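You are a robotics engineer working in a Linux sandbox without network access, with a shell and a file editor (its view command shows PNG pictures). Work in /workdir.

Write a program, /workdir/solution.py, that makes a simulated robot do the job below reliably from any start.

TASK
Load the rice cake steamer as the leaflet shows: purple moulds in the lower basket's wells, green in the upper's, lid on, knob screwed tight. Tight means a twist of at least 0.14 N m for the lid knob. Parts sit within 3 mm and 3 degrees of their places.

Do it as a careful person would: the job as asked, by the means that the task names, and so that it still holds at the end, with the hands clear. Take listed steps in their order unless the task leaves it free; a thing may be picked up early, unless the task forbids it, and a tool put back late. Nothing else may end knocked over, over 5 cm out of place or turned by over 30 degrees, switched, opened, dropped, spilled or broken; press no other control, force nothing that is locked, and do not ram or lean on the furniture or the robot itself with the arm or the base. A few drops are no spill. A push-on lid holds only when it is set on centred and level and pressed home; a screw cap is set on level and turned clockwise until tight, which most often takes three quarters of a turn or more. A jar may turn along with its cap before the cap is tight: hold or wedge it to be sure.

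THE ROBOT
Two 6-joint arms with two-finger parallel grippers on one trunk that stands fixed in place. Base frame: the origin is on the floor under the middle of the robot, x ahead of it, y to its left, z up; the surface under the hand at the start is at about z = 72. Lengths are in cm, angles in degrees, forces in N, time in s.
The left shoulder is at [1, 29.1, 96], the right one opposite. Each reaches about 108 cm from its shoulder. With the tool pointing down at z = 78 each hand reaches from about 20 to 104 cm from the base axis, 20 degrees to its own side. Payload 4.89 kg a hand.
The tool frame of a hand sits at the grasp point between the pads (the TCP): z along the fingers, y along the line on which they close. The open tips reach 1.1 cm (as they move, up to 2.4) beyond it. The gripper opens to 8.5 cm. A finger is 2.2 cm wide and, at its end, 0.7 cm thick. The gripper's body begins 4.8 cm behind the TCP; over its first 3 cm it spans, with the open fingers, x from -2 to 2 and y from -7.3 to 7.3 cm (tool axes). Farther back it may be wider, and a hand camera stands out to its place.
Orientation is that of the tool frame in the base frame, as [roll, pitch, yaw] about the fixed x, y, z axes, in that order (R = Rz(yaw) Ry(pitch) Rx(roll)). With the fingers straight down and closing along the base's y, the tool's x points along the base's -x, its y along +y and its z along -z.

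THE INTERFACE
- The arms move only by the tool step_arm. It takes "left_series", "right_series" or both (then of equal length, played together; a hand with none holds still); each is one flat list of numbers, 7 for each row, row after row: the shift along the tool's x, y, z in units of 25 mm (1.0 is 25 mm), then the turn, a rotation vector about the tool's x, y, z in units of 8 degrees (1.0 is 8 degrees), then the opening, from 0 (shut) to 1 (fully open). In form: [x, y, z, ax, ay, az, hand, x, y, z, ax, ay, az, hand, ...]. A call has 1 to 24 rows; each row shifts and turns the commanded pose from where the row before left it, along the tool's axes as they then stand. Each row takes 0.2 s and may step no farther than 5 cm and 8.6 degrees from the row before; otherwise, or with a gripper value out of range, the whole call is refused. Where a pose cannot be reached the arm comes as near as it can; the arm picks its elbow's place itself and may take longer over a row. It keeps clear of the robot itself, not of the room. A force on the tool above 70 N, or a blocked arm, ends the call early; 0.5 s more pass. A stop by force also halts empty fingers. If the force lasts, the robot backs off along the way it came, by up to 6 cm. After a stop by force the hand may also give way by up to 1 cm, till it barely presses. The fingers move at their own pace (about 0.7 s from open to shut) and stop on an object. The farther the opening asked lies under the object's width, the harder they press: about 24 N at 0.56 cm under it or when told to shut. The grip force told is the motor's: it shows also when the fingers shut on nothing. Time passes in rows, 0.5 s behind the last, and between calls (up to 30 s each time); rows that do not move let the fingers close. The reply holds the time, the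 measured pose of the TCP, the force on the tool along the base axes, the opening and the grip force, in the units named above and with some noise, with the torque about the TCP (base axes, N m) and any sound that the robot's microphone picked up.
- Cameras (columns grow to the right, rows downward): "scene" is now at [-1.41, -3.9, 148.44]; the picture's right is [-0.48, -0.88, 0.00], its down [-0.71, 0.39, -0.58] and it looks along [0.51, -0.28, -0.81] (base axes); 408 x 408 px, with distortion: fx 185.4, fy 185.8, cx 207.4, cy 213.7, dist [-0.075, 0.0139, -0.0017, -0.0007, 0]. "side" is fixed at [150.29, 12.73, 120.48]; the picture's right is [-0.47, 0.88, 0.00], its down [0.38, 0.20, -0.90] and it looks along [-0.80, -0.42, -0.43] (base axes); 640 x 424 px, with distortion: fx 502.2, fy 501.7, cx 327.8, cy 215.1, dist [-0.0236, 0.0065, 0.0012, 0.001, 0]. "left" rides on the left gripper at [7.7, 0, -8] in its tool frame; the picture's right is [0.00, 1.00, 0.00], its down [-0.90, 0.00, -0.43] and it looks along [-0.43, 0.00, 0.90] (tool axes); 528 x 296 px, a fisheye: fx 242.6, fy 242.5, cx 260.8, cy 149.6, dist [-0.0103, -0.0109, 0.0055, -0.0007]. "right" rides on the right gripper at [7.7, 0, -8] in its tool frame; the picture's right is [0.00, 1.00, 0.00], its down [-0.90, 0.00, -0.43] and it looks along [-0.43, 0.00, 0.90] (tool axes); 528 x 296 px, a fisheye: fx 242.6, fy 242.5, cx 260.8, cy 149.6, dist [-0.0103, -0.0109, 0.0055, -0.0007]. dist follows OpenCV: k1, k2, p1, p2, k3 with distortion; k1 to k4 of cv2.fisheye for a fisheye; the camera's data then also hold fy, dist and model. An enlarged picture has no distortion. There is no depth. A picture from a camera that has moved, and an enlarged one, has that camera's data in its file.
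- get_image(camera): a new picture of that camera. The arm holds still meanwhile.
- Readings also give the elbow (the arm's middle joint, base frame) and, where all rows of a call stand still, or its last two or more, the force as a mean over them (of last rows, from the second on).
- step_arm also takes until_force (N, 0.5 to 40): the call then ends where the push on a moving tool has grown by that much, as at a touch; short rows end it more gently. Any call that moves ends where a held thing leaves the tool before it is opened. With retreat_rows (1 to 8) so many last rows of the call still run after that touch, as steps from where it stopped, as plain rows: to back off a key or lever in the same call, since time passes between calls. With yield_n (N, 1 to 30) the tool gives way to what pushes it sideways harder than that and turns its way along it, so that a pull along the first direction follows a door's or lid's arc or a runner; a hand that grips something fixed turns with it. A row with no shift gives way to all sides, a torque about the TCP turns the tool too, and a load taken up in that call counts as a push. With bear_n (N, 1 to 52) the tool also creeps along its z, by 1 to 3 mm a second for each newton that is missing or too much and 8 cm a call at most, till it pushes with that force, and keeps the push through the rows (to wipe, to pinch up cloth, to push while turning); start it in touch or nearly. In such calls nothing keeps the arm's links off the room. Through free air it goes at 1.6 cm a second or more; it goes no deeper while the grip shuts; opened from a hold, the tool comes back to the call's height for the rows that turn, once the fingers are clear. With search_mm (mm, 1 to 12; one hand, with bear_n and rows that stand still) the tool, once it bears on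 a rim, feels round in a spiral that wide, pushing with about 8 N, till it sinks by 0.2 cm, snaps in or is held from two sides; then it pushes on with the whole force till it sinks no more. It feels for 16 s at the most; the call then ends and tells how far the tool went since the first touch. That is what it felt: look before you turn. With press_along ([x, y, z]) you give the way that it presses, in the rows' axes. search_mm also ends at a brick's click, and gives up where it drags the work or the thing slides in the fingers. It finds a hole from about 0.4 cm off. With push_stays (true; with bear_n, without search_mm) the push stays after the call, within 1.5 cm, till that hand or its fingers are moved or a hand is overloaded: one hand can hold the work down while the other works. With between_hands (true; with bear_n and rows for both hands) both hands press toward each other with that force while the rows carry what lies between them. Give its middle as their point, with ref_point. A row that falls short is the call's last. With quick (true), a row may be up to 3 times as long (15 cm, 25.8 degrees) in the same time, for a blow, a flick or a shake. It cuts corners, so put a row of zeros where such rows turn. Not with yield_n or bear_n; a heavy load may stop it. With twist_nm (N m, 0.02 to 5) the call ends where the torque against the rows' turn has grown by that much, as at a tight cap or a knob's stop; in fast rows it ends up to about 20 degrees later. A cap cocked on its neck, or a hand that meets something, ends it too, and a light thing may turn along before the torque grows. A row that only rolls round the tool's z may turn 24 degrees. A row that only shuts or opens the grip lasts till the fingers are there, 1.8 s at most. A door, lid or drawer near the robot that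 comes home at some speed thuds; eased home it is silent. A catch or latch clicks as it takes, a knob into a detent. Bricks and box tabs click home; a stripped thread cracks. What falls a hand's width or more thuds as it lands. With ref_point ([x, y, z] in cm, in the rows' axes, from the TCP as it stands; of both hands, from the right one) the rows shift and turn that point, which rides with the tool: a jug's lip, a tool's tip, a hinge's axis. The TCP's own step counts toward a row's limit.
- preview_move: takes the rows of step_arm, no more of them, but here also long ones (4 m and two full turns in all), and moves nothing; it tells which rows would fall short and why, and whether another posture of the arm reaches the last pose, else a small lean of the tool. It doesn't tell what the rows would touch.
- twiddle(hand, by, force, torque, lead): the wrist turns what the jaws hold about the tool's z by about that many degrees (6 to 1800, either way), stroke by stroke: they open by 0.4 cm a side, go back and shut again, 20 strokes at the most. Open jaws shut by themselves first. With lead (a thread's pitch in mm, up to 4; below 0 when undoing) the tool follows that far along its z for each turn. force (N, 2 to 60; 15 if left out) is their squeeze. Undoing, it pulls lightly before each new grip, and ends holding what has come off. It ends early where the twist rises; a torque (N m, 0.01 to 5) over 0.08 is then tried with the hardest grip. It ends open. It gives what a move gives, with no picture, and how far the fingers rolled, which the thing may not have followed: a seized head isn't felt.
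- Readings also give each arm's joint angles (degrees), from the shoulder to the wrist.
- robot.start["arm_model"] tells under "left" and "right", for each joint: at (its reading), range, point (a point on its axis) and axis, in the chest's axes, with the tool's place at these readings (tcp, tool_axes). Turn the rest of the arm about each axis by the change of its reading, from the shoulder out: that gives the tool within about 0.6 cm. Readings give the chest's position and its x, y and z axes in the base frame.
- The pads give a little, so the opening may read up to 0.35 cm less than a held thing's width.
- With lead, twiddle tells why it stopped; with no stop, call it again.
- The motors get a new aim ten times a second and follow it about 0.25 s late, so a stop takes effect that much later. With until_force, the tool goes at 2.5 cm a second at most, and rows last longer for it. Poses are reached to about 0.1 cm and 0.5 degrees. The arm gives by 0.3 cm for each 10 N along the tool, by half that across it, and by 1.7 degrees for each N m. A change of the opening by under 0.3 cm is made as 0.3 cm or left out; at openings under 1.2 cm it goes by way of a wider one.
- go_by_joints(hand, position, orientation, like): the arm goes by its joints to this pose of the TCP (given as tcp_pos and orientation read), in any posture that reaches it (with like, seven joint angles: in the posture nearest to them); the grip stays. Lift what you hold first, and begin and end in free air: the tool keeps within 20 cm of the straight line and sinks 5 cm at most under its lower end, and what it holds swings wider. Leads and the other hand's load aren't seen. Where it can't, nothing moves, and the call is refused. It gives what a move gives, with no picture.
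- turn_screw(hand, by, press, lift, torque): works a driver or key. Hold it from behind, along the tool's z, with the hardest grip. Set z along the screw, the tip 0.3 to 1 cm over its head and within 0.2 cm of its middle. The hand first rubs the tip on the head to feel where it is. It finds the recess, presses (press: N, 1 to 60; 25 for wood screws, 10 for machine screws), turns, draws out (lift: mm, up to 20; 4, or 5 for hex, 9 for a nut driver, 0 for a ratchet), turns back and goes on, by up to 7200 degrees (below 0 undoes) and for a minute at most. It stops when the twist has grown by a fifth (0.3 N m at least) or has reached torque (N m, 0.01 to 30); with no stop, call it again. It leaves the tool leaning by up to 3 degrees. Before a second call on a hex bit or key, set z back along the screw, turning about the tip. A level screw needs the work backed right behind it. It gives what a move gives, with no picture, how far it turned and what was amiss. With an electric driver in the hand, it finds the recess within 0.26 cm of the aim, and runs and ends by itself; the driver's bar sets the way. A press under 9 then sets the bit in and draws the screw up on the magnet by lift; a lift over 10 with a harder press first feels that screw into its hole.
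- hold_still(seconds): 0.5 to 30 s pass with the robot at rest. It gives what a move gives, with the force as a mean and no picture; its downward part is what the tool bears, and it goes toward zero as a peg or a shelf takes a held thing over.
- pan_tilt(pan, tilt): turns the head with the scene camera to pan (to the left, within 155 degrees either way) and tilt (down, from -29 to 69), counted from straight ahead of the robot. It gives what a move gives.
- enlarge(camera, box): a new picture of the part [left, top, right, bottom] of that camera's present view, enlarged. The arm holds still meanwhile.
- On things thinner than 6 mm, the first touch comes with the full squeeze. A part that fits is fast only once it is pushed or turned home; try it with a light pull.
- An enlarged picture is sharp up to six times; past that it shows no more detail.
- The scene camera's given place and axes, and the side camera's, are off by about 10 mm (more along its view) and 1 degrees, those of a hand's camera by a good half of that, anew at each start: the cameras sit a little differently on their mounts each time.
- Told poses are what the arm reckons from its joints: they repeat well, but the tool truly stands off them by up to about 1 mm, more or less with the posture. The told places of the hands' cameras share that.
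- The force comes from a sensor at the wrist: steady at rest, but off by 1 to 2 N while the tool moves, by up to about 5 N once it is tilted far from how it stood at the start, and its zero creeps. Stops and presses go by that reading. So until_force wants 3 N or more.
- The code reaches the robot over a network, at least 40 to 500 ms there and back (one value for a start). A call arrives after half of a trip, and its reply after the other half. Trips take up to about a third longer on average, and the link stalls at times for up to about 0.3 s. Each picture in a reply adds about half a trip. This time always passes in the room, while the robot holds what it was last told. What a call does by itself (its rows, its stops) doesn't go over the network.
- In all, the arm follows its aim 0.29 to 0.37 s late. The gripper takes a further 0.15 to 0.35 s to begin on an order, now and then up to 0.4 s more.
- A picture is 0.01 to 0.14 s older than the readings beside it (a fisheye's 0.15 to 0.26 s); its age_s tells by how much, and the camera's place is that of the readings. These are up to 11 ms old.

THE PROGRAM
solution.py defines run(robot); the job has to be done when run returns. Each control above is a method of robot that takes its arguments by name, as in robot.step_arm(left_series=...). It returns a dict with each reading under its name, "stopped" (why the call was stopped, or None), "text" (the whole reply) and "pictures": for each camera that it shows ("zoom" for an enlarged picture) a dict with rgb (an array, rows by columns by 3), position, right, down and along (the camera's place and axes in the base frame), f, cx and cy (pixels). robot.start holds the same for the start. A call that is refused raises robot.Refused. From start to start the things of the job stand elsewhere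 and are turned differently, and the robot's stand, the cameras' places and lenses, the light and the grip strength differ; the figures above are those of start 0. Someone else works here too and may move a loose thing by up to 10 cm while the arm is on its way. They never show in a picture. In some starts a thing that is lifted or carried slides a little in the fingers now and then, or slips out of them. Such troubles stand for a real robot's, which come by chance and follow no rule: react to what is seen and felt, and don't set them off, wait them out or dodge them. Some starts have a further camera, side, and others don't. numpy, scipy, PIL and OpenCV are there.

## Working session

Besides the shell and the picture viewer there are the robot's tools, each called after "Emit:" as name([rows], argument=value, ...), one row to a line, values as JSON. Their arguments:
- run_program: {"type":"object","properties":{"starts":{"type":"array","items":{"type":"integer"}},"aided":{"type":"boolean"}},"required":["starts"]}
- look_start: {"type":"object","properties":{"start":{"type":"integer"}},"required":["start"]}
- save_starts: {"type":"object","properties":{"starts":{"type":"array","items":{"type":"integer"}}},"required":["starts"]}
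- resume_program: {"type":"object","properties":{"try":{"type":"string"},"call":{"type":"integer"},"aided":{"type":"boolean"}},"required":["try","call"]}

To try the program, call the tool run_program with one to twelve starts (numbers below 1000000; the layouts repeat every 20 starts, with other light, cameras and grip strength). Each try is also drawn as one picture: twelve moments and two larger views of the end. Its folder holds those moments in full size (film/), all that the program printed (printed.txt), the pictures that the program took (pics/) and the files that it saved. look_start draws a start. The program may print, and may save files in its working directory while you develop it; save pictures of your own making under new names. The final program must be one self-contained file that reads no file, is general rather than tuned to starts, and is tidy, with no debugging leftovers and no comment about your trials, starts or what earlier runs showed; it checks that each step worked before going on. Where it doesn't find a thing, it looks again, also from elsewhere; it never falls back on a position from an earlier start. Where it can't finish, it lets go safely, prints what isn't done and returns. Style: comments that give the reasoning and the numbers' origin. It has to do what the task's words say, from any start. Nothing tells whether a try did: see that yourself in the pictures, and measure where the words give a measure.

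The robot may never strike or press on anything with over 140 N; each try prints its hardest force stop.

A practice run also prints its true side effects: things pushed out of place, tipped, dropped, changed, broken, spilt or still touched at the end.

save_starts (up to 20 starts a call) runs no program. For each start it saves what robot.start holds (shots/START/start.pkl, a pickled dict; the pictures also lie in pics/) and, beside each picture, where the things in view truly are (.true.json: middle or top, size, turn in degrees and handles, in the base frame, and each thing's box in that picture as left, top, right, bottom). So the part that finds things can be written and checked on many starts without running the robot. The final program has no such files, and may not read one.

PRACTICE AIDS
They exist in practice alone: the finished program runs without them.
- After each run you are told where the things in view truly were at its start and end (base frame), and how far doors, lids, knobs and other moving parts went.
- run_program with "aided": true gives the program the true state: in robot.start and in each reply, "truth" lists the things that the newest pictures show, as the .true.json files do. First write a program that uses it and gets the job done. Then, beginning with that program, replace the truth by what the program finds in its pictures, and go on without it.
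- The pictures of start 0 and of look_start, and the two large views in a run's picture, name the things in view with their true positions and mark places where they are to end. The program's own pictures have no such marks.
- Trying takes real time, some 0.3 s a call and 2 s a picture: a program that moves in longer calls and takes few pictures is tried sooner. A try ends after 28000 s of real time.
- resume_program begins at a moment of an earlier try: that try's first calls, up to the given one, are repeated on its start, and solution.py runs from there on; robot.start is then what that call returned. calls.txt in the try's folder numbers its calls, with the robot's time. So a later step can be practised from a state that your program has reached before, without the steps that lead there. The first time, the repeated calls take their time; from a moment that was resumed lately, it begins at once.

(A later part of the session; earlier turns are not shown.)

```bash
cd /workdir && cat src/d_job.py; cat src/z_debug.py
```

```text
# ---------------------------------------------------------------------------------------------
# The job

WIDE = [113, 0, 409, 296]       # the largest square of the hand camera's picture: 80 degrees
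TRIES = 5
STROKE = 280.0

# opening before the grip, opening asked for the grip, width when held, opening to let go
Jaws = namedtuple('Jaws', 'open shut held release')
MOULD_JAWS = Jaws(5.0, 3.2, 3.8, 4.6)       # 0.6 cm under its width is a firm grip, about 20 N
JAWS = {'basket': Jaws(2.6, 0.0, 0.4, 2.0), 'lid': Jaws(2.0, 0.0, 0.58, 2.0),
        'knob': Jaws(4.6, 0.0, 3.23, 4.4), 'purple': MOULD_JAWS, 'green': MOULD_JAWS}


class Mishap(Trouble):
    """A part has slipped, moved or failed to seat: worth another look and another try."""


def grips(part):
    """Ways to hold an upright part, as (cost, tool pose in the part's frame)."""
    if part.kind == 'basket':
        # Pinch the wall 0.5 cm under the rim, clear of the handles, with the camera on either side.
        for angle in (a for a in range(0, 360, 10) if 35 < a % 180 < 145):
            for side in (90, -90):
                place = (PAN_RADIUS - PAN_WALL / 2) * heading(angle) + (HEIGHT['basket'] - 0.5) * UP
                yield 0.0, Pose(place, hand_axes(angle + side))
        return
    # The lid may lie beyond the reach of a plumb hand, and small parts too near the arm's base.
    leans = range(0, -56, -4) if part.kind == 'lid' else (0, 6, -6, 12, -12, 18, -18)
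    for lean, yaw in product(leans, range(0, 360, 10 if part.kind == 'lid' else 15)):
        axes = hand_axes(yaw, lean)
        if part.kind == 'lid':
            # Only the stud can be gripped: the fingers' lowest corner goes down to its root.
            place = DOME_TOP * UP - axes @ (1.1 * np.sign(lean), 0, FINGERTIP)
        else:
            # Pads 1.25 cm down a mould's side hold its rim well and clear the wells' rings.
            # On the knob they cover the head and stay above the shank.
            place = HEIGHT[part.kind] * UP - axes[:, 2] * (0.95 if part.kind == 'knob' else 1.15)
        yield abs(lean) / 6, Pose(place, axes)


def hover_height(part):
    """From here above its grip, the camera sees a part past the fingers and nearly plumb."""
    return 5.0 if part.kind == 'lid' else 8.0


class Job:
    def __init__(self, robot):
        self.robot = robot
        self.arm = Arm(robot, 'right')
        self.room = Room()
        self.mount = Pose()
        self.held = None            # the part in the hand; its pose is then in the tool frame
        self.todo = ['the lower basket', 'the purple moulds', 'the upper basket',
                     'the green moulds', 'the lid', 'the knob']

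    # -- moving and looking ---------------------------------------------------------------------

    def hand(self, opening=None):
        """Balls for the hand and what it holds."""
        if self.held is None:
            return hand_balls(self.arm.opening if opening is None else opening)
        return np.vstack([hand_balls(JAWS[self.held.kind].held),
                          balls(self.held.pose(self.held.hull()), 0.3)])

    def check(self, stopped=None):
        """After a move: is the part still in the hand, and did the arm get there?"""
        if self.held and abs(self.arm.read('gripper_width') - JAWS[self.held.kind].held) > 0.3:
            raise Mishap(f'the {self.held} slipped from the fingers')
        if stopped:
            raise Mishap(f'the arm stopped: {stopped}')

    def travel(self, goal):
        axis, step = (self.held.pose.R[:, 2], 3.0) if self.held else (UP, 4.5)
        self.check(self.arm.move(self.room.route(self.arm.aim, goal, self.hand(), axis, step)))

    def look(self, points=None):
        """A picture: the widest, or one enlarged round some points."""
        box = WIDE
        if points is not None:
            lens = self.robot.start['pictures']['right']
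            axes = np.column_stack([lens['right'], lens['down'], lens['along']])
            camera = self.arm.pose * Arm(self.robot, 'right').pose.inverse() * Pose(lens['position'], axes)
            q = camera.inverse()(points)
            # In the fisheye, the distance from the middle grows with the angle.
            uv = q[:, :2] * (lens['f'] * np.arctan2(span(q), q[:, 2]) / span(q))[:, None]
            uv += (lens['cx'], lens['cy'])
            size = int(np.clip(np.ptp(uv, axis=0).max() + 30, 100, 296))
            corner = np.clip((uv.min(axis=0) + uv.max(axis=0) - size) / 2, 0, (528 - size, 296 - size))
            box = [int(v) for v in (*corner, *(corner + size))]
        picture = self.robot.enlarge(camera='right', box=box)['pictures']['zoom']
        return View(picture, self.arm.pose, float(self.arm.read('gripper_width')), self.mount)

    def turning_cost(self, tool):
        return np.linalg.norm(turn_vector(tool.R @ self.arm.aim.R.T)) / 180

    def look_down_on(self, point, height=22.0, avoid=()):
        """Bring the camera about plumb over a point, with the hand and its load out of the way."""
        hand, solids = self.hand(), self.room.solids()
        choices = []
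        for yaw, lean, aside in product(range(0, 360, 30), (0, -20, 20, -40), (0, 7, -7)):
            if self.held:       # keep it level
                axes = turn(yaw * UP) @ self.held.pose.R.T
                if lean:
                    continue
            else:
                axes = hand_axes(yaw, lean)
            # The line of sight runs 15 degrees off the tool's axis, well before the fingers.
            tool = Pose(point - axes @ (CAMERA_PLACE + (-0.27 * height, aside, height)), axes)
            cost = self.turning_cost(tool) + abs(lean) / 20 + abs(aside) / 7
            if self.held and self.held.kind == 'basket':
                cost = self.turning_cost(tool) + 3 * (aside * self.held.pose.p[1] >= 0)
            cost += sum(3 for other in avoid if other.R[:, 0] @ axes[:, 0] > 0.3)
            choices.append((cost, tool))
        for _, tool in sorted(choices, key=lambda choice: choice[0]):
            if self.room.room_for(tool, hand, solids) > 1.5:
                self.travel(tool)
                return self.look()
        raise Trouble('no place to look from')

    def update_room(self, view):
        """Strike out loose parts where a view shows bare table, and enter the ones it shows."""
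        room = self.room
        for part in list(room.loose):
            middle = square_grid(0.6 * RADIUS[part.kind], 0.3, 0.8 * HEIGHT[part.kind]) + part.pose.p
            shown = view.sample('is thing', middle)
            if np.isfinite(shown).mean() > 0.8 and np.nanmean(shown) < 0.4:
                room.loose.remove(part)
        for part in room.stack:
            view.hide(part.pose(part.hull()))
        for part in detect(view, room.table):
            if self.plausible(part):
                room.note(part)

    def plausible(self, part):
        """Not a print on the leaflet, a second pot, or a handle taken for the knob."""
        room = self.room
        if room.leaflet is not None:
            x, y, _ = room.leaflet.inverse()(part.pose.p)
            if y < -LEAFLET_DEPTH or (y < 0 and abs(x) < LEAFLET_WIDTH / 2):
                return False
        pans = [other for other in room.loose + room.stack if other.kind in PANS]
        handles = [pan.pose((x, 0, 0)) for pan in pans for x in (-9.4, 9.4)]
        if part.kind == 'knob' and any(span(handle - part.pose.p) < 2.6 for handle in handles):
            return False
        return not any(part.kind == 'pot' or span(other.pose.p - part.pose.p) < PAN_RADIUS
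                       for other in room.stack)

    # -- getting to know the place --------------------------------------------------------------

    def park_left_arm(self):
        """The right arm reaches everything, so the left one only makes room."""
        left = Arm(self.robot, 'left')
        high = Pose(np.r_[left.aim.p[:2], max(left.aim.p[2], SURVEY_HEIGHT)], left.aim.R)
        left.move(between(left.aim, high, 4.5) + between(high, Pose((45, 32, high.p[2]), high.R), 4.5))

    def sweep(self, offset=0.0):
        """Pictures along the right arm's side of the table, from near to far."""
        views = []
        self.arm.opening = FULL_OPENING
        for x in (38, 54, 70, 84):
            self.travel(Pose((x, -28 + offset, SURVEY_HEIGHT), hand_axes(0)))
            views.append(self.look())
        return views

    def calibrate(self, basket):
        """Measure the camera's mount and the table's height on a basket's steam holes.

        Turning about the plumb line shows the mount's sideways error; leaning shows the rest.
        """
        toward = bearing(basket.pose.p - ARM_BASE) - 15
        for _ in range(3):
            sightings = []
            for yaw, lean in ((0, 0), (90, 0), (150, -25), (30, 15), (-70, -25), (-150, 0)):
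                axes = hand_axes(toward + yaw, lean)
                places = (Pose(basket.pose.p - axes @ (CAMERA_PLACE + (-0.3 * d, 0, d)), axes) for d in (22, 27, 33))
                hand, solids = self.hand(), self.room.solids()
                tool = next((p for p in places if self.room.room_for(p, hand, solids) > 2.0), None)
                if tool is None:
                    continue
                self.travel(tool)
                view = self.look()
                self.update_room(view)
                basket = self.nearest('basket', basket.pose.p) or basket
                pose, holes, pixels = fit_holes(view, basket.pose, LOOSE)
                if len(holes) > 60:
                    sightings.append((view, holes, pixels))
                    seen = pose
            if len(sightings) >= 4:
                mount, pose, misfit = fit_mount(sightings, seen)
                if misfit < 0.12:       # else the basket was moved meanwhile
                    self.mount, self.room.table = mount, pose.p[2]
                    return [view for view, _, _ in sightings]
            toward += 25
        raise Trouble('the hand camera could not be calibrated')

    def nearest(self, kind, point):
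        parts = [part for part in self.room.loose if part.kind == kind]
        return min(parts, key=lambda part: span(part.pose.p - point), default=None)

    def survey(self):
        room, views = self.room, []
        for offset in (0, 9, -7):       # further sweeps only if something is not found
            for view in self.sweep(offset):
                views.append(view)
                self.update_room(view)
            pot = max((part for part in room.loose if part.kind == 'pot'),
                      key=lambda part: part.weight, default=None)
            room.leaflet = pot and find_leaflet(views[-4:], pot.pose)
            if room.leaflet and self.nearest('basket', HUB):
                break
        else:
            raise Trouble('the pot, a basket or the leaflet was not found')
        views += self.calibrate(self.nearest('basket', HUB))
        room.loose = []
        for view in views:
            view.remount(self.mount)
            self.update_room(view)
        room.leaflet = find_leaflet(views, Pose(np.r_[pot.pose.p[:2], room.table])) or room.leaflet
        pot = self.nearest('pot', pot.pose.p) or pot
        room.loose = [part for part in room.loose if part.kind != 'pot']
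        room.stack = [pot]

    def top(self):
        """The topmost of pot, baskets and lid."""
        return [part for part in self.room.stack if RADIUS[part.kind] > 8][-1]

    def refit(self, view, part):
        """A large part's pose in a view, from a guess within 2 cm; None if it is not there."""
        if part.kind == 'basket':
            pose, holes, _ = fit_holes(view, part.pose)
            return pose if len(holes) >= 30 else None
        pose, support = fit_edges([view], part.kind, part.pose, reach=1.5)
        if support < 0.7:
            return None
        if part.kind == 'pot':
            yaw = handle_yaw([view], pose)
            if yaw is None:
                return None
            # Of the handle line's two senses, the one whose odd well (+y) faces the leaflet.
            behind = self.room.leaflet.p - pose.p
            pose = upright(pose.p, yaw + 180 * (heading(yaw + 90) @ behind < 0))
        return pose

    def shift_stack(self, pose):
        """The top part is seen at this pose; what lies under and in it has moved along."""
        change = pose * self.top().pose.inverse()
        for part in self.room.stack:
            part.pose = change * part.pose

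    def locate_stack(self):
        """Look at the stack from above; if it has been moved, from higher up and other sides."""
        top, tried = self.top(), []
        rim = EDGES[top.kind][0].height * UP
        for height in (22, 22, 32, 32, 26):
            view = self.look_down_on(top.pose(rim), height, tried)
            if self.held:
                view.hide((view.tool * self.held.pose)(self.held.hull()))
            pose = self.refit(view, top)
            if pose and height < 30:
                self.shift_stack(pose)
                return view
            tried.append(view.tool)
            discs = [place for place, _ in find_discs(view, top.pose(rim)[2])
                     if span(place - top.pose.p) < 13]
            if discs:
                place = min(discs, key=lambda place: span(place - top.pose.p))
                self.shift_stack(Pose(np.r_[place[:2], top.pose.p[2]], top.pose.R))
        raise Trouble('the pot was not found again')

    def find(self, kind):
        """A loose part of this kind, the farthest first; the table is searched if none is known."""
        for offset in (0, 9, -7, None):
            parts = [part for part in self.room.loose if part.kind == kind]
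            if parts:
                return max(parts, key=lambda part: span(part.pose.p - ARM_BASE))
            if offset is not None:
                for view in self.sweep(offset):
                    self.update_room(view)
        raise Trouble(f'no {Part(kind, None)} was found')

    # -- taking and setting down ----------------------------------------------------------------

    def choose_grip(self, part, seat=None):
        """The grip with most room and least lean. With a seat, it has to suit that too."""
        jaws, room = JAWS[part.kind], self.room
        hand, solids = hand_balls(jaws.open), room.solids(skip=[part])
        best, best_score = None, -np.inf
        for cost, grip in sorted(grips(part), key=lambda choice: choice[0]):
            if 1.5 - cost < best_score:
                break
            tools = [pose * grip for pose in (part.pose, seat) if pose]
            gap = min(room.room_for(tool.raised(dz), hand, solids)
                      for tool in tools for dz in (0, hover_height(part)))
            score = min(gap, 1.5) - cost - 0.3 * self.turning_cost(tools[0])
            if gap > 0.15 and score > best_score:
                best, best_score = grip, score
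        if best is None:
            raise Trouble(f'there is no room to grip the {part}')
        return best

    def pick(self, part, seat=None):
        arm, jaws = self.arm, JAWS[part.kind]
        arm.opening = jaws.open
        grip = self.choose_grip(part, seat)
        self.travel((part.pose * grip).raised(hover_height(part)))
        view = self.look(part.pose(part.hull() * (1 if RADIUS[part.kind] > 8 else (3, 3, 1))))
        if RADIUS[part.kind] > 8:
            pose = self.refit(view, part)
        else:
            pose, support = fit_edges([view], part.kind, part.pose)
            pose = pose if support > 0.55 else None
        if pose is None:
            self.room.loose.remove(part)
            self.update_room(self.look_down_on(part.pose.p, 32))
            raise Mishap(f'the {part} is not where it was')
        part.pose, part.weight = pose, 9.0
        self.update_room(view)
        tool = pose * grip
        if self.room.room_for(tool, hand_balls(jaws.open), self.room.solids(skip=[part])) < 0.1:
            raise Mishap(f'something has come close to the {part}')
        self.check(arm.straight(tool.raised(hover_height(part) / 2 if part.kind != 'lid' else 2.0)))
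        if part.kind == 'lid':
            # The stud is short: find the dome by touch, then give the pads 1.5 mm to close over it.
            touch = arm.feel_down(tool.raised(-0.6), 0.2)
            if touch is None or touch > 1.1:
                raise Mishap('the lid was not felt where it was seen')
            arm.play([arm.aim.raised(0.2)] * 2)
        elif arm.feel_down(tool, 0.5, 6.0) is not None:
            raise Mishap(f'the fingers met something above the {part}')
        if abs(arm.grip(jaws.shut) - jaws.held) > 0.25:
            raise Mishap(f'the fingers missed the {part}')
        self.room.loose.remove(part)
        # Closing fingers draw a round part into their middle.
        in_hand = arm.pose.inverse() * pose
        in_hand.p[1] = grip.inverse().p[1]
        self.held = Part(part.kind, in_hand)
        self.check(arm.straight(arm.aim.raised(hover_height(part) - 2), 1.5))

    def measure_held(self, view):
        """Correct the held part's pose in the hand, where it may have slid. True if it was seen."""
        held, tool = self.held, view.tool
        guess = tool * held.pose
        if held.kind == 'basket':
            pose, holes, _ = fit_holes(view, guess, LOOSE)
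            seen = len(holes) >= 30
        else:
            # Between the pads it can slide along them and swing about the line where they hold it.
            x, y, z = tool.R.T
            lever = np.cross(y, guess.p - guess(HEIGHT[held.kind] * UP)) * np.radians(1)
            freedom = np.array([np.r_[0.3 * x, 0, 0, 0], np.r_[0.05 * y, 0, 0, 0],
                                np.r_[0.3 * z, 0, 0, 0], 2.0 * np.r_[lever, y]])
            pose, support = fit_edges([view], held.kind, guess, freedom, 0.5)
            seen = support > 0.45
        if seen:
            held.pose = tool.inverse() * pose
        return seen

    def let_go(self):
        self.arm.grip(JAWS[self.held.kind].release)
        self.held = None

    def back_off(self, height):
        """Straight up, as far as the arm reaches."""
        arm = self.arm
        rise = next((dz for dz in np.arange(height, 0, -1.0) if posture(arm.aim.raised(dz))), 0.0)
        return arm.straight(arm.aim.raised(rise))

    def spin_for(self, seat, hover):
        """The seat of a round part, turned so that the hand has most room there."""
        hand, solids = hand_balls(JAWS[self.held.kind].release), self.room.solids()
        grip = self.held.pose.inverse()

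        def score(pose):
            gap = min(self.room.room_for((pose * grip).raised(dz), hand, solids) for dz in (0, hover))
            return min(gap, 1.0) - 0.2 * self.turning_cost(pose * grip) - 9 * (gap < 0)

        return max((upright(seat.p, yaw) for yaw in range(0, 360, 10)), key=score)

    def lower_into(self, seat, gap):
        """Lower the held part into a seat that it enters `gap` above home. True if it sits."""
        arm = self.arm
        tool = seat * self.held.pose.inverse()
        self.check(arm.straight(tool.raised(gap + 0.7), 1.5))
        touch = arm.feel_down(tool.raised(-0.6))
        self.check()
        # On a rim or a well's ring it would stop 0.5 cm higher or more.
        return touch is not None and touch - 0.6 < 0.3

    # -- the steps ------------------------------------------------------------------------------

    def persist(self, step, *arguments):
        """Try a step till it works. After a mishap, clear the hand and take stock."""
        for _ in range(TRIES):
            try:
                return step(*arguments)
            except Mishap as mishap:
                print('Trying again:', mishap)
                self.recover()
        raise Trouble('it went wrong too often')

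    def recover(self):
        if self.held:
            raise Trouble('held')
        self.back_off(8.0)

    def cover_seat(self):
        top = self.top()
        return top.pose.raised(HEIGHT[top.kind] - NESTING)

    def add_cover(self, kind):
        """Set a basket or the lid on the stack."""
        self.locate_stack()
        part = self.find(kind)
        self.pick(part, self.cover_seat() if kind == 'basket' else None)
        for attempt in range(3):
            if attempt:
                self.check(self.back_off(3.0))
                self.locate_stack()
            seat = self.cover_seat()
            if kind == 'lid':
                seat = self.spin_for(seat, 4.0)
            self.travel((seat * self.held.pose.inverse()).raised(NESTING + 2.5))
            self.measure_held(self.look((self.arm.pose * self.held.pose)(self.held.hull())))
            if self.lower_into(seat, NESTING):
                break
        else:
            raise Mishap(f'the {part} does not sit')
        self.let_go()
        self.room.stack.append(Part(kind, seat))
        self.back_off(6.0)
        view = self.look_down_on(seat(HEIGHT[kind] * UP), 20)
        pose = self.refit(view, self.top())
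        if pose is None or span(pose.p - seat.p) > 0.25:
            raise Trouble('off')
        self.top().pose = pose

    def add_mould(self, colour, well):
        self.pick(self.find(colour))
        basket = self.top()
        for attempt in range(3):
            if attempt:
                self.check(self.back_off(5.0))
            seat = self.spin_for(Pose(basket.pose(well)), 6.0)
            self.travel((seat * self.held.pose.inverse()).raised(HEIGHT['basket'] + 1.5))
            view = self.look()
            self.measure_held(view)
            pose = self.refit(view, basket)
            if pose is None or span(pose.p - basket.pose.p) > 1.0:
                self.locate_stack()
                continue
            self.shift_stack(pose)
            seat = Pose(basket.pose(well), seat.R)
            if self.lower_into(seat, WELL_DEPTH):
                break
        else:
            raise Mishap(f'the {self.held} does not sit')
        self.let_go()
        self.room.stack.append(Part(colour, seat))
        self.back_off(7.0)

    def fill(self, colour):
        for well in WELLS:
            self.persist(self.add_mould, colour, well)
        view = self.locate_stack()

    def start_knob(self):
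        """Set the knob on the stud and give it its first stroke."""
        arm = self.arm
        self.locate_stack()
        self.pick(self.find('knob'))
        stud = self.top().pose(HEIGHT['lid'] * UP)
        wound_back = hand_axes(self.stroke_start(stud))

        def seat():
            spin = bearing(wound_back[:, 1]) - bearing(self.held.pose.R.T[:, 1])
            return upright(stud, spin)

        self.travel((seat() * self.held.pose.inverse()).raised(1.5))
        self.measure_held(self.look((arm.pose * self.held.pose)(self.held.hull())))
        tool = seat() * self.held.pose.inverse()
        self.check(arm.straight(tool.raised(0.5), 1.0))
        touch = arm.feel_down(tool.raised(-1.0))
        self.check()
        print('knob touch', touch)
        down = tuple(float(v) for v in -UP @ arm.aim.R)
        on_axis = Pose(stud).inverse() * arm.aim
        poses = [upright(stud, -angle) * on_axis for angle in np.arange(8, STROKE + 1, 8)]
        stopped = arm.play(poses, bear_n=8, twist_nm=0.1, press_along=down)
        depth = stud[2] - (arm.pose * self.held.pose).p[2]
        print('knob first', stopped, depth, arm.read('torque'), arm.read('force'))
        self.held = None
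        return stud

    def stroke_start(self, stud):
        return bearing(stud - ARM_BASE) - 12 + STROKE / 2

    def add_knob(self):
        arm = self.arm
        stud = self.persist(self.start_knob)
        for stroke in range(9):
            arm.grip(JAWS['knob'].release)
            arm.move([arm.aim])
            grip = Pose(stud + 2.7 * UP, hand_axes(self.stroke_start(stud)))
            arm.move(between(arm.aim, grip, 1.0, long_way=True))
            arm.grip(0)
            poses = [arm.aim * upright((0, 0, 0), angle) for angle in np.arange(14, STROKE + 1, 14)]
            stopped = arm.play(poses, bear_n=8, twist_nm=0.1)
            print('stroke', stroke, stopped and stopped[:40], arm.pose.p - stud, arm.read('torque'), arm.read('force'), arm.read('joint angles')[-1])
            if stopped:
                break
        for k in range(12):
            poses = [arm.aim * Pose((0, 0, 0), turn(4 * UP))] * 3
            arm.play(poses, bear_n=10)
            print('tight', arm.pose.p - stud, arm.read('torque'), arm.read('force'), arm.read('gripper_width'))
            if abs(arm.read('torque')[2]) > 0.24:
                break
        arm.grip(4.6)
        arm.aim = arm.pose
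        self.back_off(12.0)

    def do(self):
        self.park_left_arm()
        self.survey()
        for colour in COLOURS:
            self.persist(self.add_cover, 'basket')
            self.todo.pop(0)
            self.fill(colour)
            self.todo.pop(0)
        self.persist(self.add_cover, 'lid')
        self.todo.pop(0)
        self.add_knob()
        self.todo.pop(0)


SURVEY_HEIGHT = 108.0       # the hand passes 7 cm over the leaflet, the tallest thing here


def run(robot):
    job = Job(robot)
    try:
        job.do()
        print('The steamer is loaded and closed.')
    except (Trouble, robot.Refused) as trouble:
        print(f'Stopped: {trouble}. Not done: {", ".join(job.todo)}.')


# ==== development only ====
import pickle, traceback, sys
np.set_printoptions(precision=2, suppress=True, linewidth=170)
_KIND = {'steamer pot': 'pot', 'steamer basket': 'basket', 'steamer lid': 'lid', 'lid knob': 'knob', 'purple cake mould': 'purple', 'green cake mould': 'green'}
_LOG, _NOTES, _S = [], [], {'truth': None, 'n': 0, 't': 0}
def _note(*a): _NOTES.append(f"[{_S['n']} t{_S['t']:.0f}] " + ' '.join(str(x) for x in a))
class _Spy:
    def __init__(s, robot): s._r = robot; s.start = robot.start; s.Refused = robot.Refused
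    def __getattr__(s, name):
        f = getattr(s._r, name)
        def g(**k):
            r = f(**k); _S['n'] += 1; _S['t'] = r.get('t', _S['t'])
            if name == 'enlarge': _S['truth'] = r.get('truth'); _S['pic'] = r['pictures']['zoom']
            extra = [l for l in r['text'].split('\n') if ('sound' in l.lower() or 'hear' in l.lower())]
            if r.get('stopped') and 'until_force' not in k or extra: _note('STOP', r.get('stopped'), extra, r.get('right_tcp_pos'), r.get('right_gripper_width'))
            return r
        return g
def _err(kind, pose):
    T = [t for t in _S['truth'] or [] if _KIND.get(t['name']) == kind]
    if not T: return ''
    c = pose(HEIGHT[kind] / 2 * UP); t = min(T, key=lambda t: np.linalg.norm(t['centre'] - c))
    return f"err {c - t['centre']} tilt {pose.tilt:.1f}/{t['tilt']}" + (f" yaw {wrap(pose.yaw - t['yaw']):.1f}" if kind in PANS else '')
def _wrap(name, after):
    f = getattr(Job, name)
    def g(self, *a, **k):
        r = f(self, *a, **k); after(self, r, *a); return r
    setattr(Job, name, g)
def _look(self, v, *a):
    st = [f.name for f in traceback.extract_stack() if f.name not in ('g', '_look')]
    _LOG.append(dict(n=_S['n'], pic={k: x for k, x in _S['pic'].items() if k != 'rgb'}, p=v.tool.p, R=v.tool.R, w=float(self.arm.read('gripper_width')), truth=_S['truth'], tag='/'.join(st[-2:]),
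        mount=(self.mount.p, self.mount.R), table=self.room.table, held=self.held and (self.held.kind, self.held.pose.p, self.held.pose.R),
        parts=[(q.kind, q.pose.p, q.pose.R, q in self.room.stack) for q in self.room.loose + self.room.stack]))
_wrap('look', _look)
_wrap('refit', lambda s, r, v, p: _note('refit', p.kind, r and _err(p.kind, r)))
_wrap('measure_held', lambda s, r, v: _note('held', s.held.kind, r, s.held.pose.p, round(180 - s.held.pose.tilt, 1), _err(s.held.kind, v.tool * s.held.pose)))
_wrap('pick', lambda s, r, p, *a: _note('picked', p.kind, p.pose.p, _err(p.kind, p.pose), s.held.pose.p, round(180 - s.held.pose.tilt, 1), s.arm.read('gripper_width')))
_wrap('lower_into', lambda s, r, seat, gap: _note('lowered', r, (s.arm.pose * s.held.pose).p - seat.p, s.arm.read('force')))
_wrap('survey', lambda s, r: _note('survey', s.mount.p, turn_vector(s.mount.R), round(s.room.table, 2), sorted(p.kind[:2] for p in s.room.loose), s.room.leaflet.p))
_print = print
def print(*a): _note('PRINT', *a); _print(*a) if not str(a[0]).startswith(('stroke', 'tight', 'knob')) else None
_run = run
def run(robot):
    try: _run(_Spy(robot))
    except Exception: _note(traceback.format_exc()); _print(traceback.format_exc()[-600:])
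    finally:
        pickle.dump(_LOG, open('log.pkl', 'wb')); open('notes.txt', 'w').write('\n'.join(_NOTES) + '\n')
```

```bash
cd /workdir && ls runs | tail -20; ls runs/013*/ runs/013*/pics runs/014*/pics runs/015*/pics; cat dev/off.py dev/t5.py; cat solution.py | head -60
```

```text
005_start0
006_start0
007_start0
008_start0
009_start0
010_start1
010_start14
010_start16
010_start19
010_start6
010_start8
011_start0
011_start3
012_start0
012_start3
012_start5
012_start7
013_start0
014_start7
015_start3
runs/013_start0/:
calls.txt
film
film.png
pics
printed.txt
solution.py

runs/013_start0/pics:
148_side.json
148_side.png
149_zoom.json
149_zoom.png
150_scene.json
150_scene.png
151_zoom.json
151_zoom.png
153_zoom.json
153_zoom.png

runs/014_start7/pics:
206_side.json
206_side.png
207_zoom.json
207_zoom.png
208_scene.json
208_scene.png
209_zoom.json
209_zoom.png
211_zoom.json
211_zoom.png

runs/015_start3/pics:
228_side.json
228_side.png
229_zoom.json
229_zoom.png
230_scene.json
230_scene.png
231_zoom.json
231_zoom.png
233_zoom.json
233_zoom.png
import sys,glob,pickle,time
src=''.join(open(f).read() for f in sorted(glob.glob('/workdir/src/[a-y]_*.py')))
open('/workdir/dev/_all.py','w').write(src)
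from _all import *
np.set_printoptions(precision=2,suppress=True,linewidth=170)
KIND={'steamer pot':'pot','steamer basket':'basket','steamer lid':'lid','lid knob':'knob','purple cake mould':'purple','green cake mould':'green','steamer leaflet':'leaflet'}
def views(f,mount=Pose()):
    log=pickle.load(open(f,'rb'))
    return [View(l['pic'],Pose(l['p'],l['R']),l['w'],mount) for l in log],log
def truth(log):
    T={}
    for l in log:
        for t in l['truth'] or []:
            if t['name'] in KIND: T[(KIND[t['name']],tuple(t['centre']))]=(KIND[t['name']],np.r_[t['centre'][:2],t['foot_top_z'][0]],t['yaw'])
    return list(T.values())
def near(T,kind,p):
    c=[t for t in T if t[0]==kind]
    return min(c,key=lambda t:span(t[1]-p)) if c else None
def draw(v,rgb,kind=None,pose=None,holes=None,gain=1.3):
    im=cv2.convertScaleAbs(rgb,alpha=gain);e=cv2.morphologyEx(v.hidden,cv2.MORPH_GRADIENT,np.ones((2,2)))>0;im[e]=(0,120,255)
    if kind:
        for ed in EDGES[kind]:
            px,n=find_edge(v,ed,pose,.2)
            for q in px: cv2.circle(im,tuple(np.int32(q*16)),24,(255,255,0),-1,cv2.LINE_AA,4)
            P=v.pixels(pose(ed.radius*heading(np.arange(0,360,3.))+ed.height*UP));cv2.polylines(im,[np.int32(P*16)],True,(255,0,0),1,cv2.LINE_AA,4)
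    if holes is not None:
        for q in holes: cv2.circle(im,tuple(np.int32(q*16)),40,(0,255,255),1,cv2.LINE_AA,4)
    return im
def sheet(ims,cols,name='../m.png',w=480):
    ims=[cv2.resize(i,(w,w),interpolation=cv2.INTER_AREA) for i in ims];ims+=[ims[0]*0]*(-len(ims)%cols)
    cv2.imwrite(name,np.vstack([np.hstack(ims[i:i+cols]) for i in range(0,len(ims),cols)])[:,:,::-1])
def load(run):
    d=f'/workdir/runs/{run}';log=pickle.load(open(d+'/log.pkl','rb'));files=sorted(glob.glob(d+'/pics/*_zoom.png'))[-len(log):]
    for l,f in zip(log,files): l['file']=f
    return log
def view(l):
    l['pic']['rgb']=cv2.imread(l['file'])[:,:,::-1].copy();return View(l['pic'],Pose(l['p'],l['R']),l['w'],Pose(*l['mount']))
from off import *
import json
for s in range(20):
    T={}
    for f in glob.glob(f'../shots/{s}/pics/*.true.json'):
        for t in json.load(open(f))['things']: T[(t['name'],tuple(t['centre']))]=t
    class R: start=pickle.load(open(f'../shots/{s}/start.pkl','rb'))
    J=Job(R);room=J.room
    for t in T.values():
        k=KIND.get(t['name']);p=upright(np.r_[t['centre'][:2],72],t['yaw'])
        if k=='leaflet': room.leaflet=upright(p.p+[0,9.5,0],0)
        elif k=='pot': room.stack=[Part(k,p)]
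        elif k: room.loose.append(Part(k,p))
    out=[];t0=time.time()
    for part in room.loose:
        try:
            g=J.choose_grip(part,J.cover_seat() if part.kind=='basket' else None)
            gap=room.room_for(part.pose*g,hand_balls(JAWS[part.kind].open),room.solids([part]))
            if g.tilt<179 or gap<1: out.append((part.kind,part.pose.p[:2].tolist(),round(180-g.tilt),round(float(gap),1)))
        except Trouble as e: out.append((str(e),part.pose.p))
    print(s,len(room.loose),out,round(time.time()-t0,1))
"""Load the rice cake steamer with the right arm, guided by its hand camera.

The leaflet's steps are: a basket on the pot, five purple moulds into its wells, the second
basket on the first, five green moulds, the lid, the knob. All handles end in line, and the odd
well of each basket points to the leaflet.

Every part is looked at just before it is gripped, measured again in the hand just before it is
set down, lowered till it is felt to sit, and looked at once more after it has been let go.
Lengths are in cm, angles in degrees, forces in N.
"""
from collections import namedtuple
from itertools import product

import cv2
import numpy as np
from scipy.ndimage import gaussian_filter1d
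from scipy.optimize import least_squares
from scipy.spatial import cKDTree
from scipy.spatial.transform import Rotation


class Trouble(Exception):
    """A step cannot be finished."""


# ---------------------------------------------------------------------------------------------
# Geometry

UP = np.array([0.0, 0.0, 1.0])


def turn(vector):
    """The rotation matrix of a rotation vector in degrees."""
    return Rotation.from_rotvec(np.radians(vector)).as_matrix()


def turn_vector(matrix):
    return np.degrees(Rotation.from_matrix(matrix).as_rotvec())


def heading(angle):
    """Level unit vectors at these angles from x."""
    a = np.radians(angle)
    return np.stack([np.cos(a), np.sin(a), np.zeros_like(a)], axis=-1)


def bearing(vector):
    return np.degrees(np.arctan2(vector[1], vector[0]))


def wrap(angle):
    return (angle + 180.0) % 360.0 - 180.0


def span(vectors):
    """Level length: the height is left out."""
    return np.hypot(vectors[..., 0], vectors[..., 1])


def box_corners(xs, ys, zs):
```

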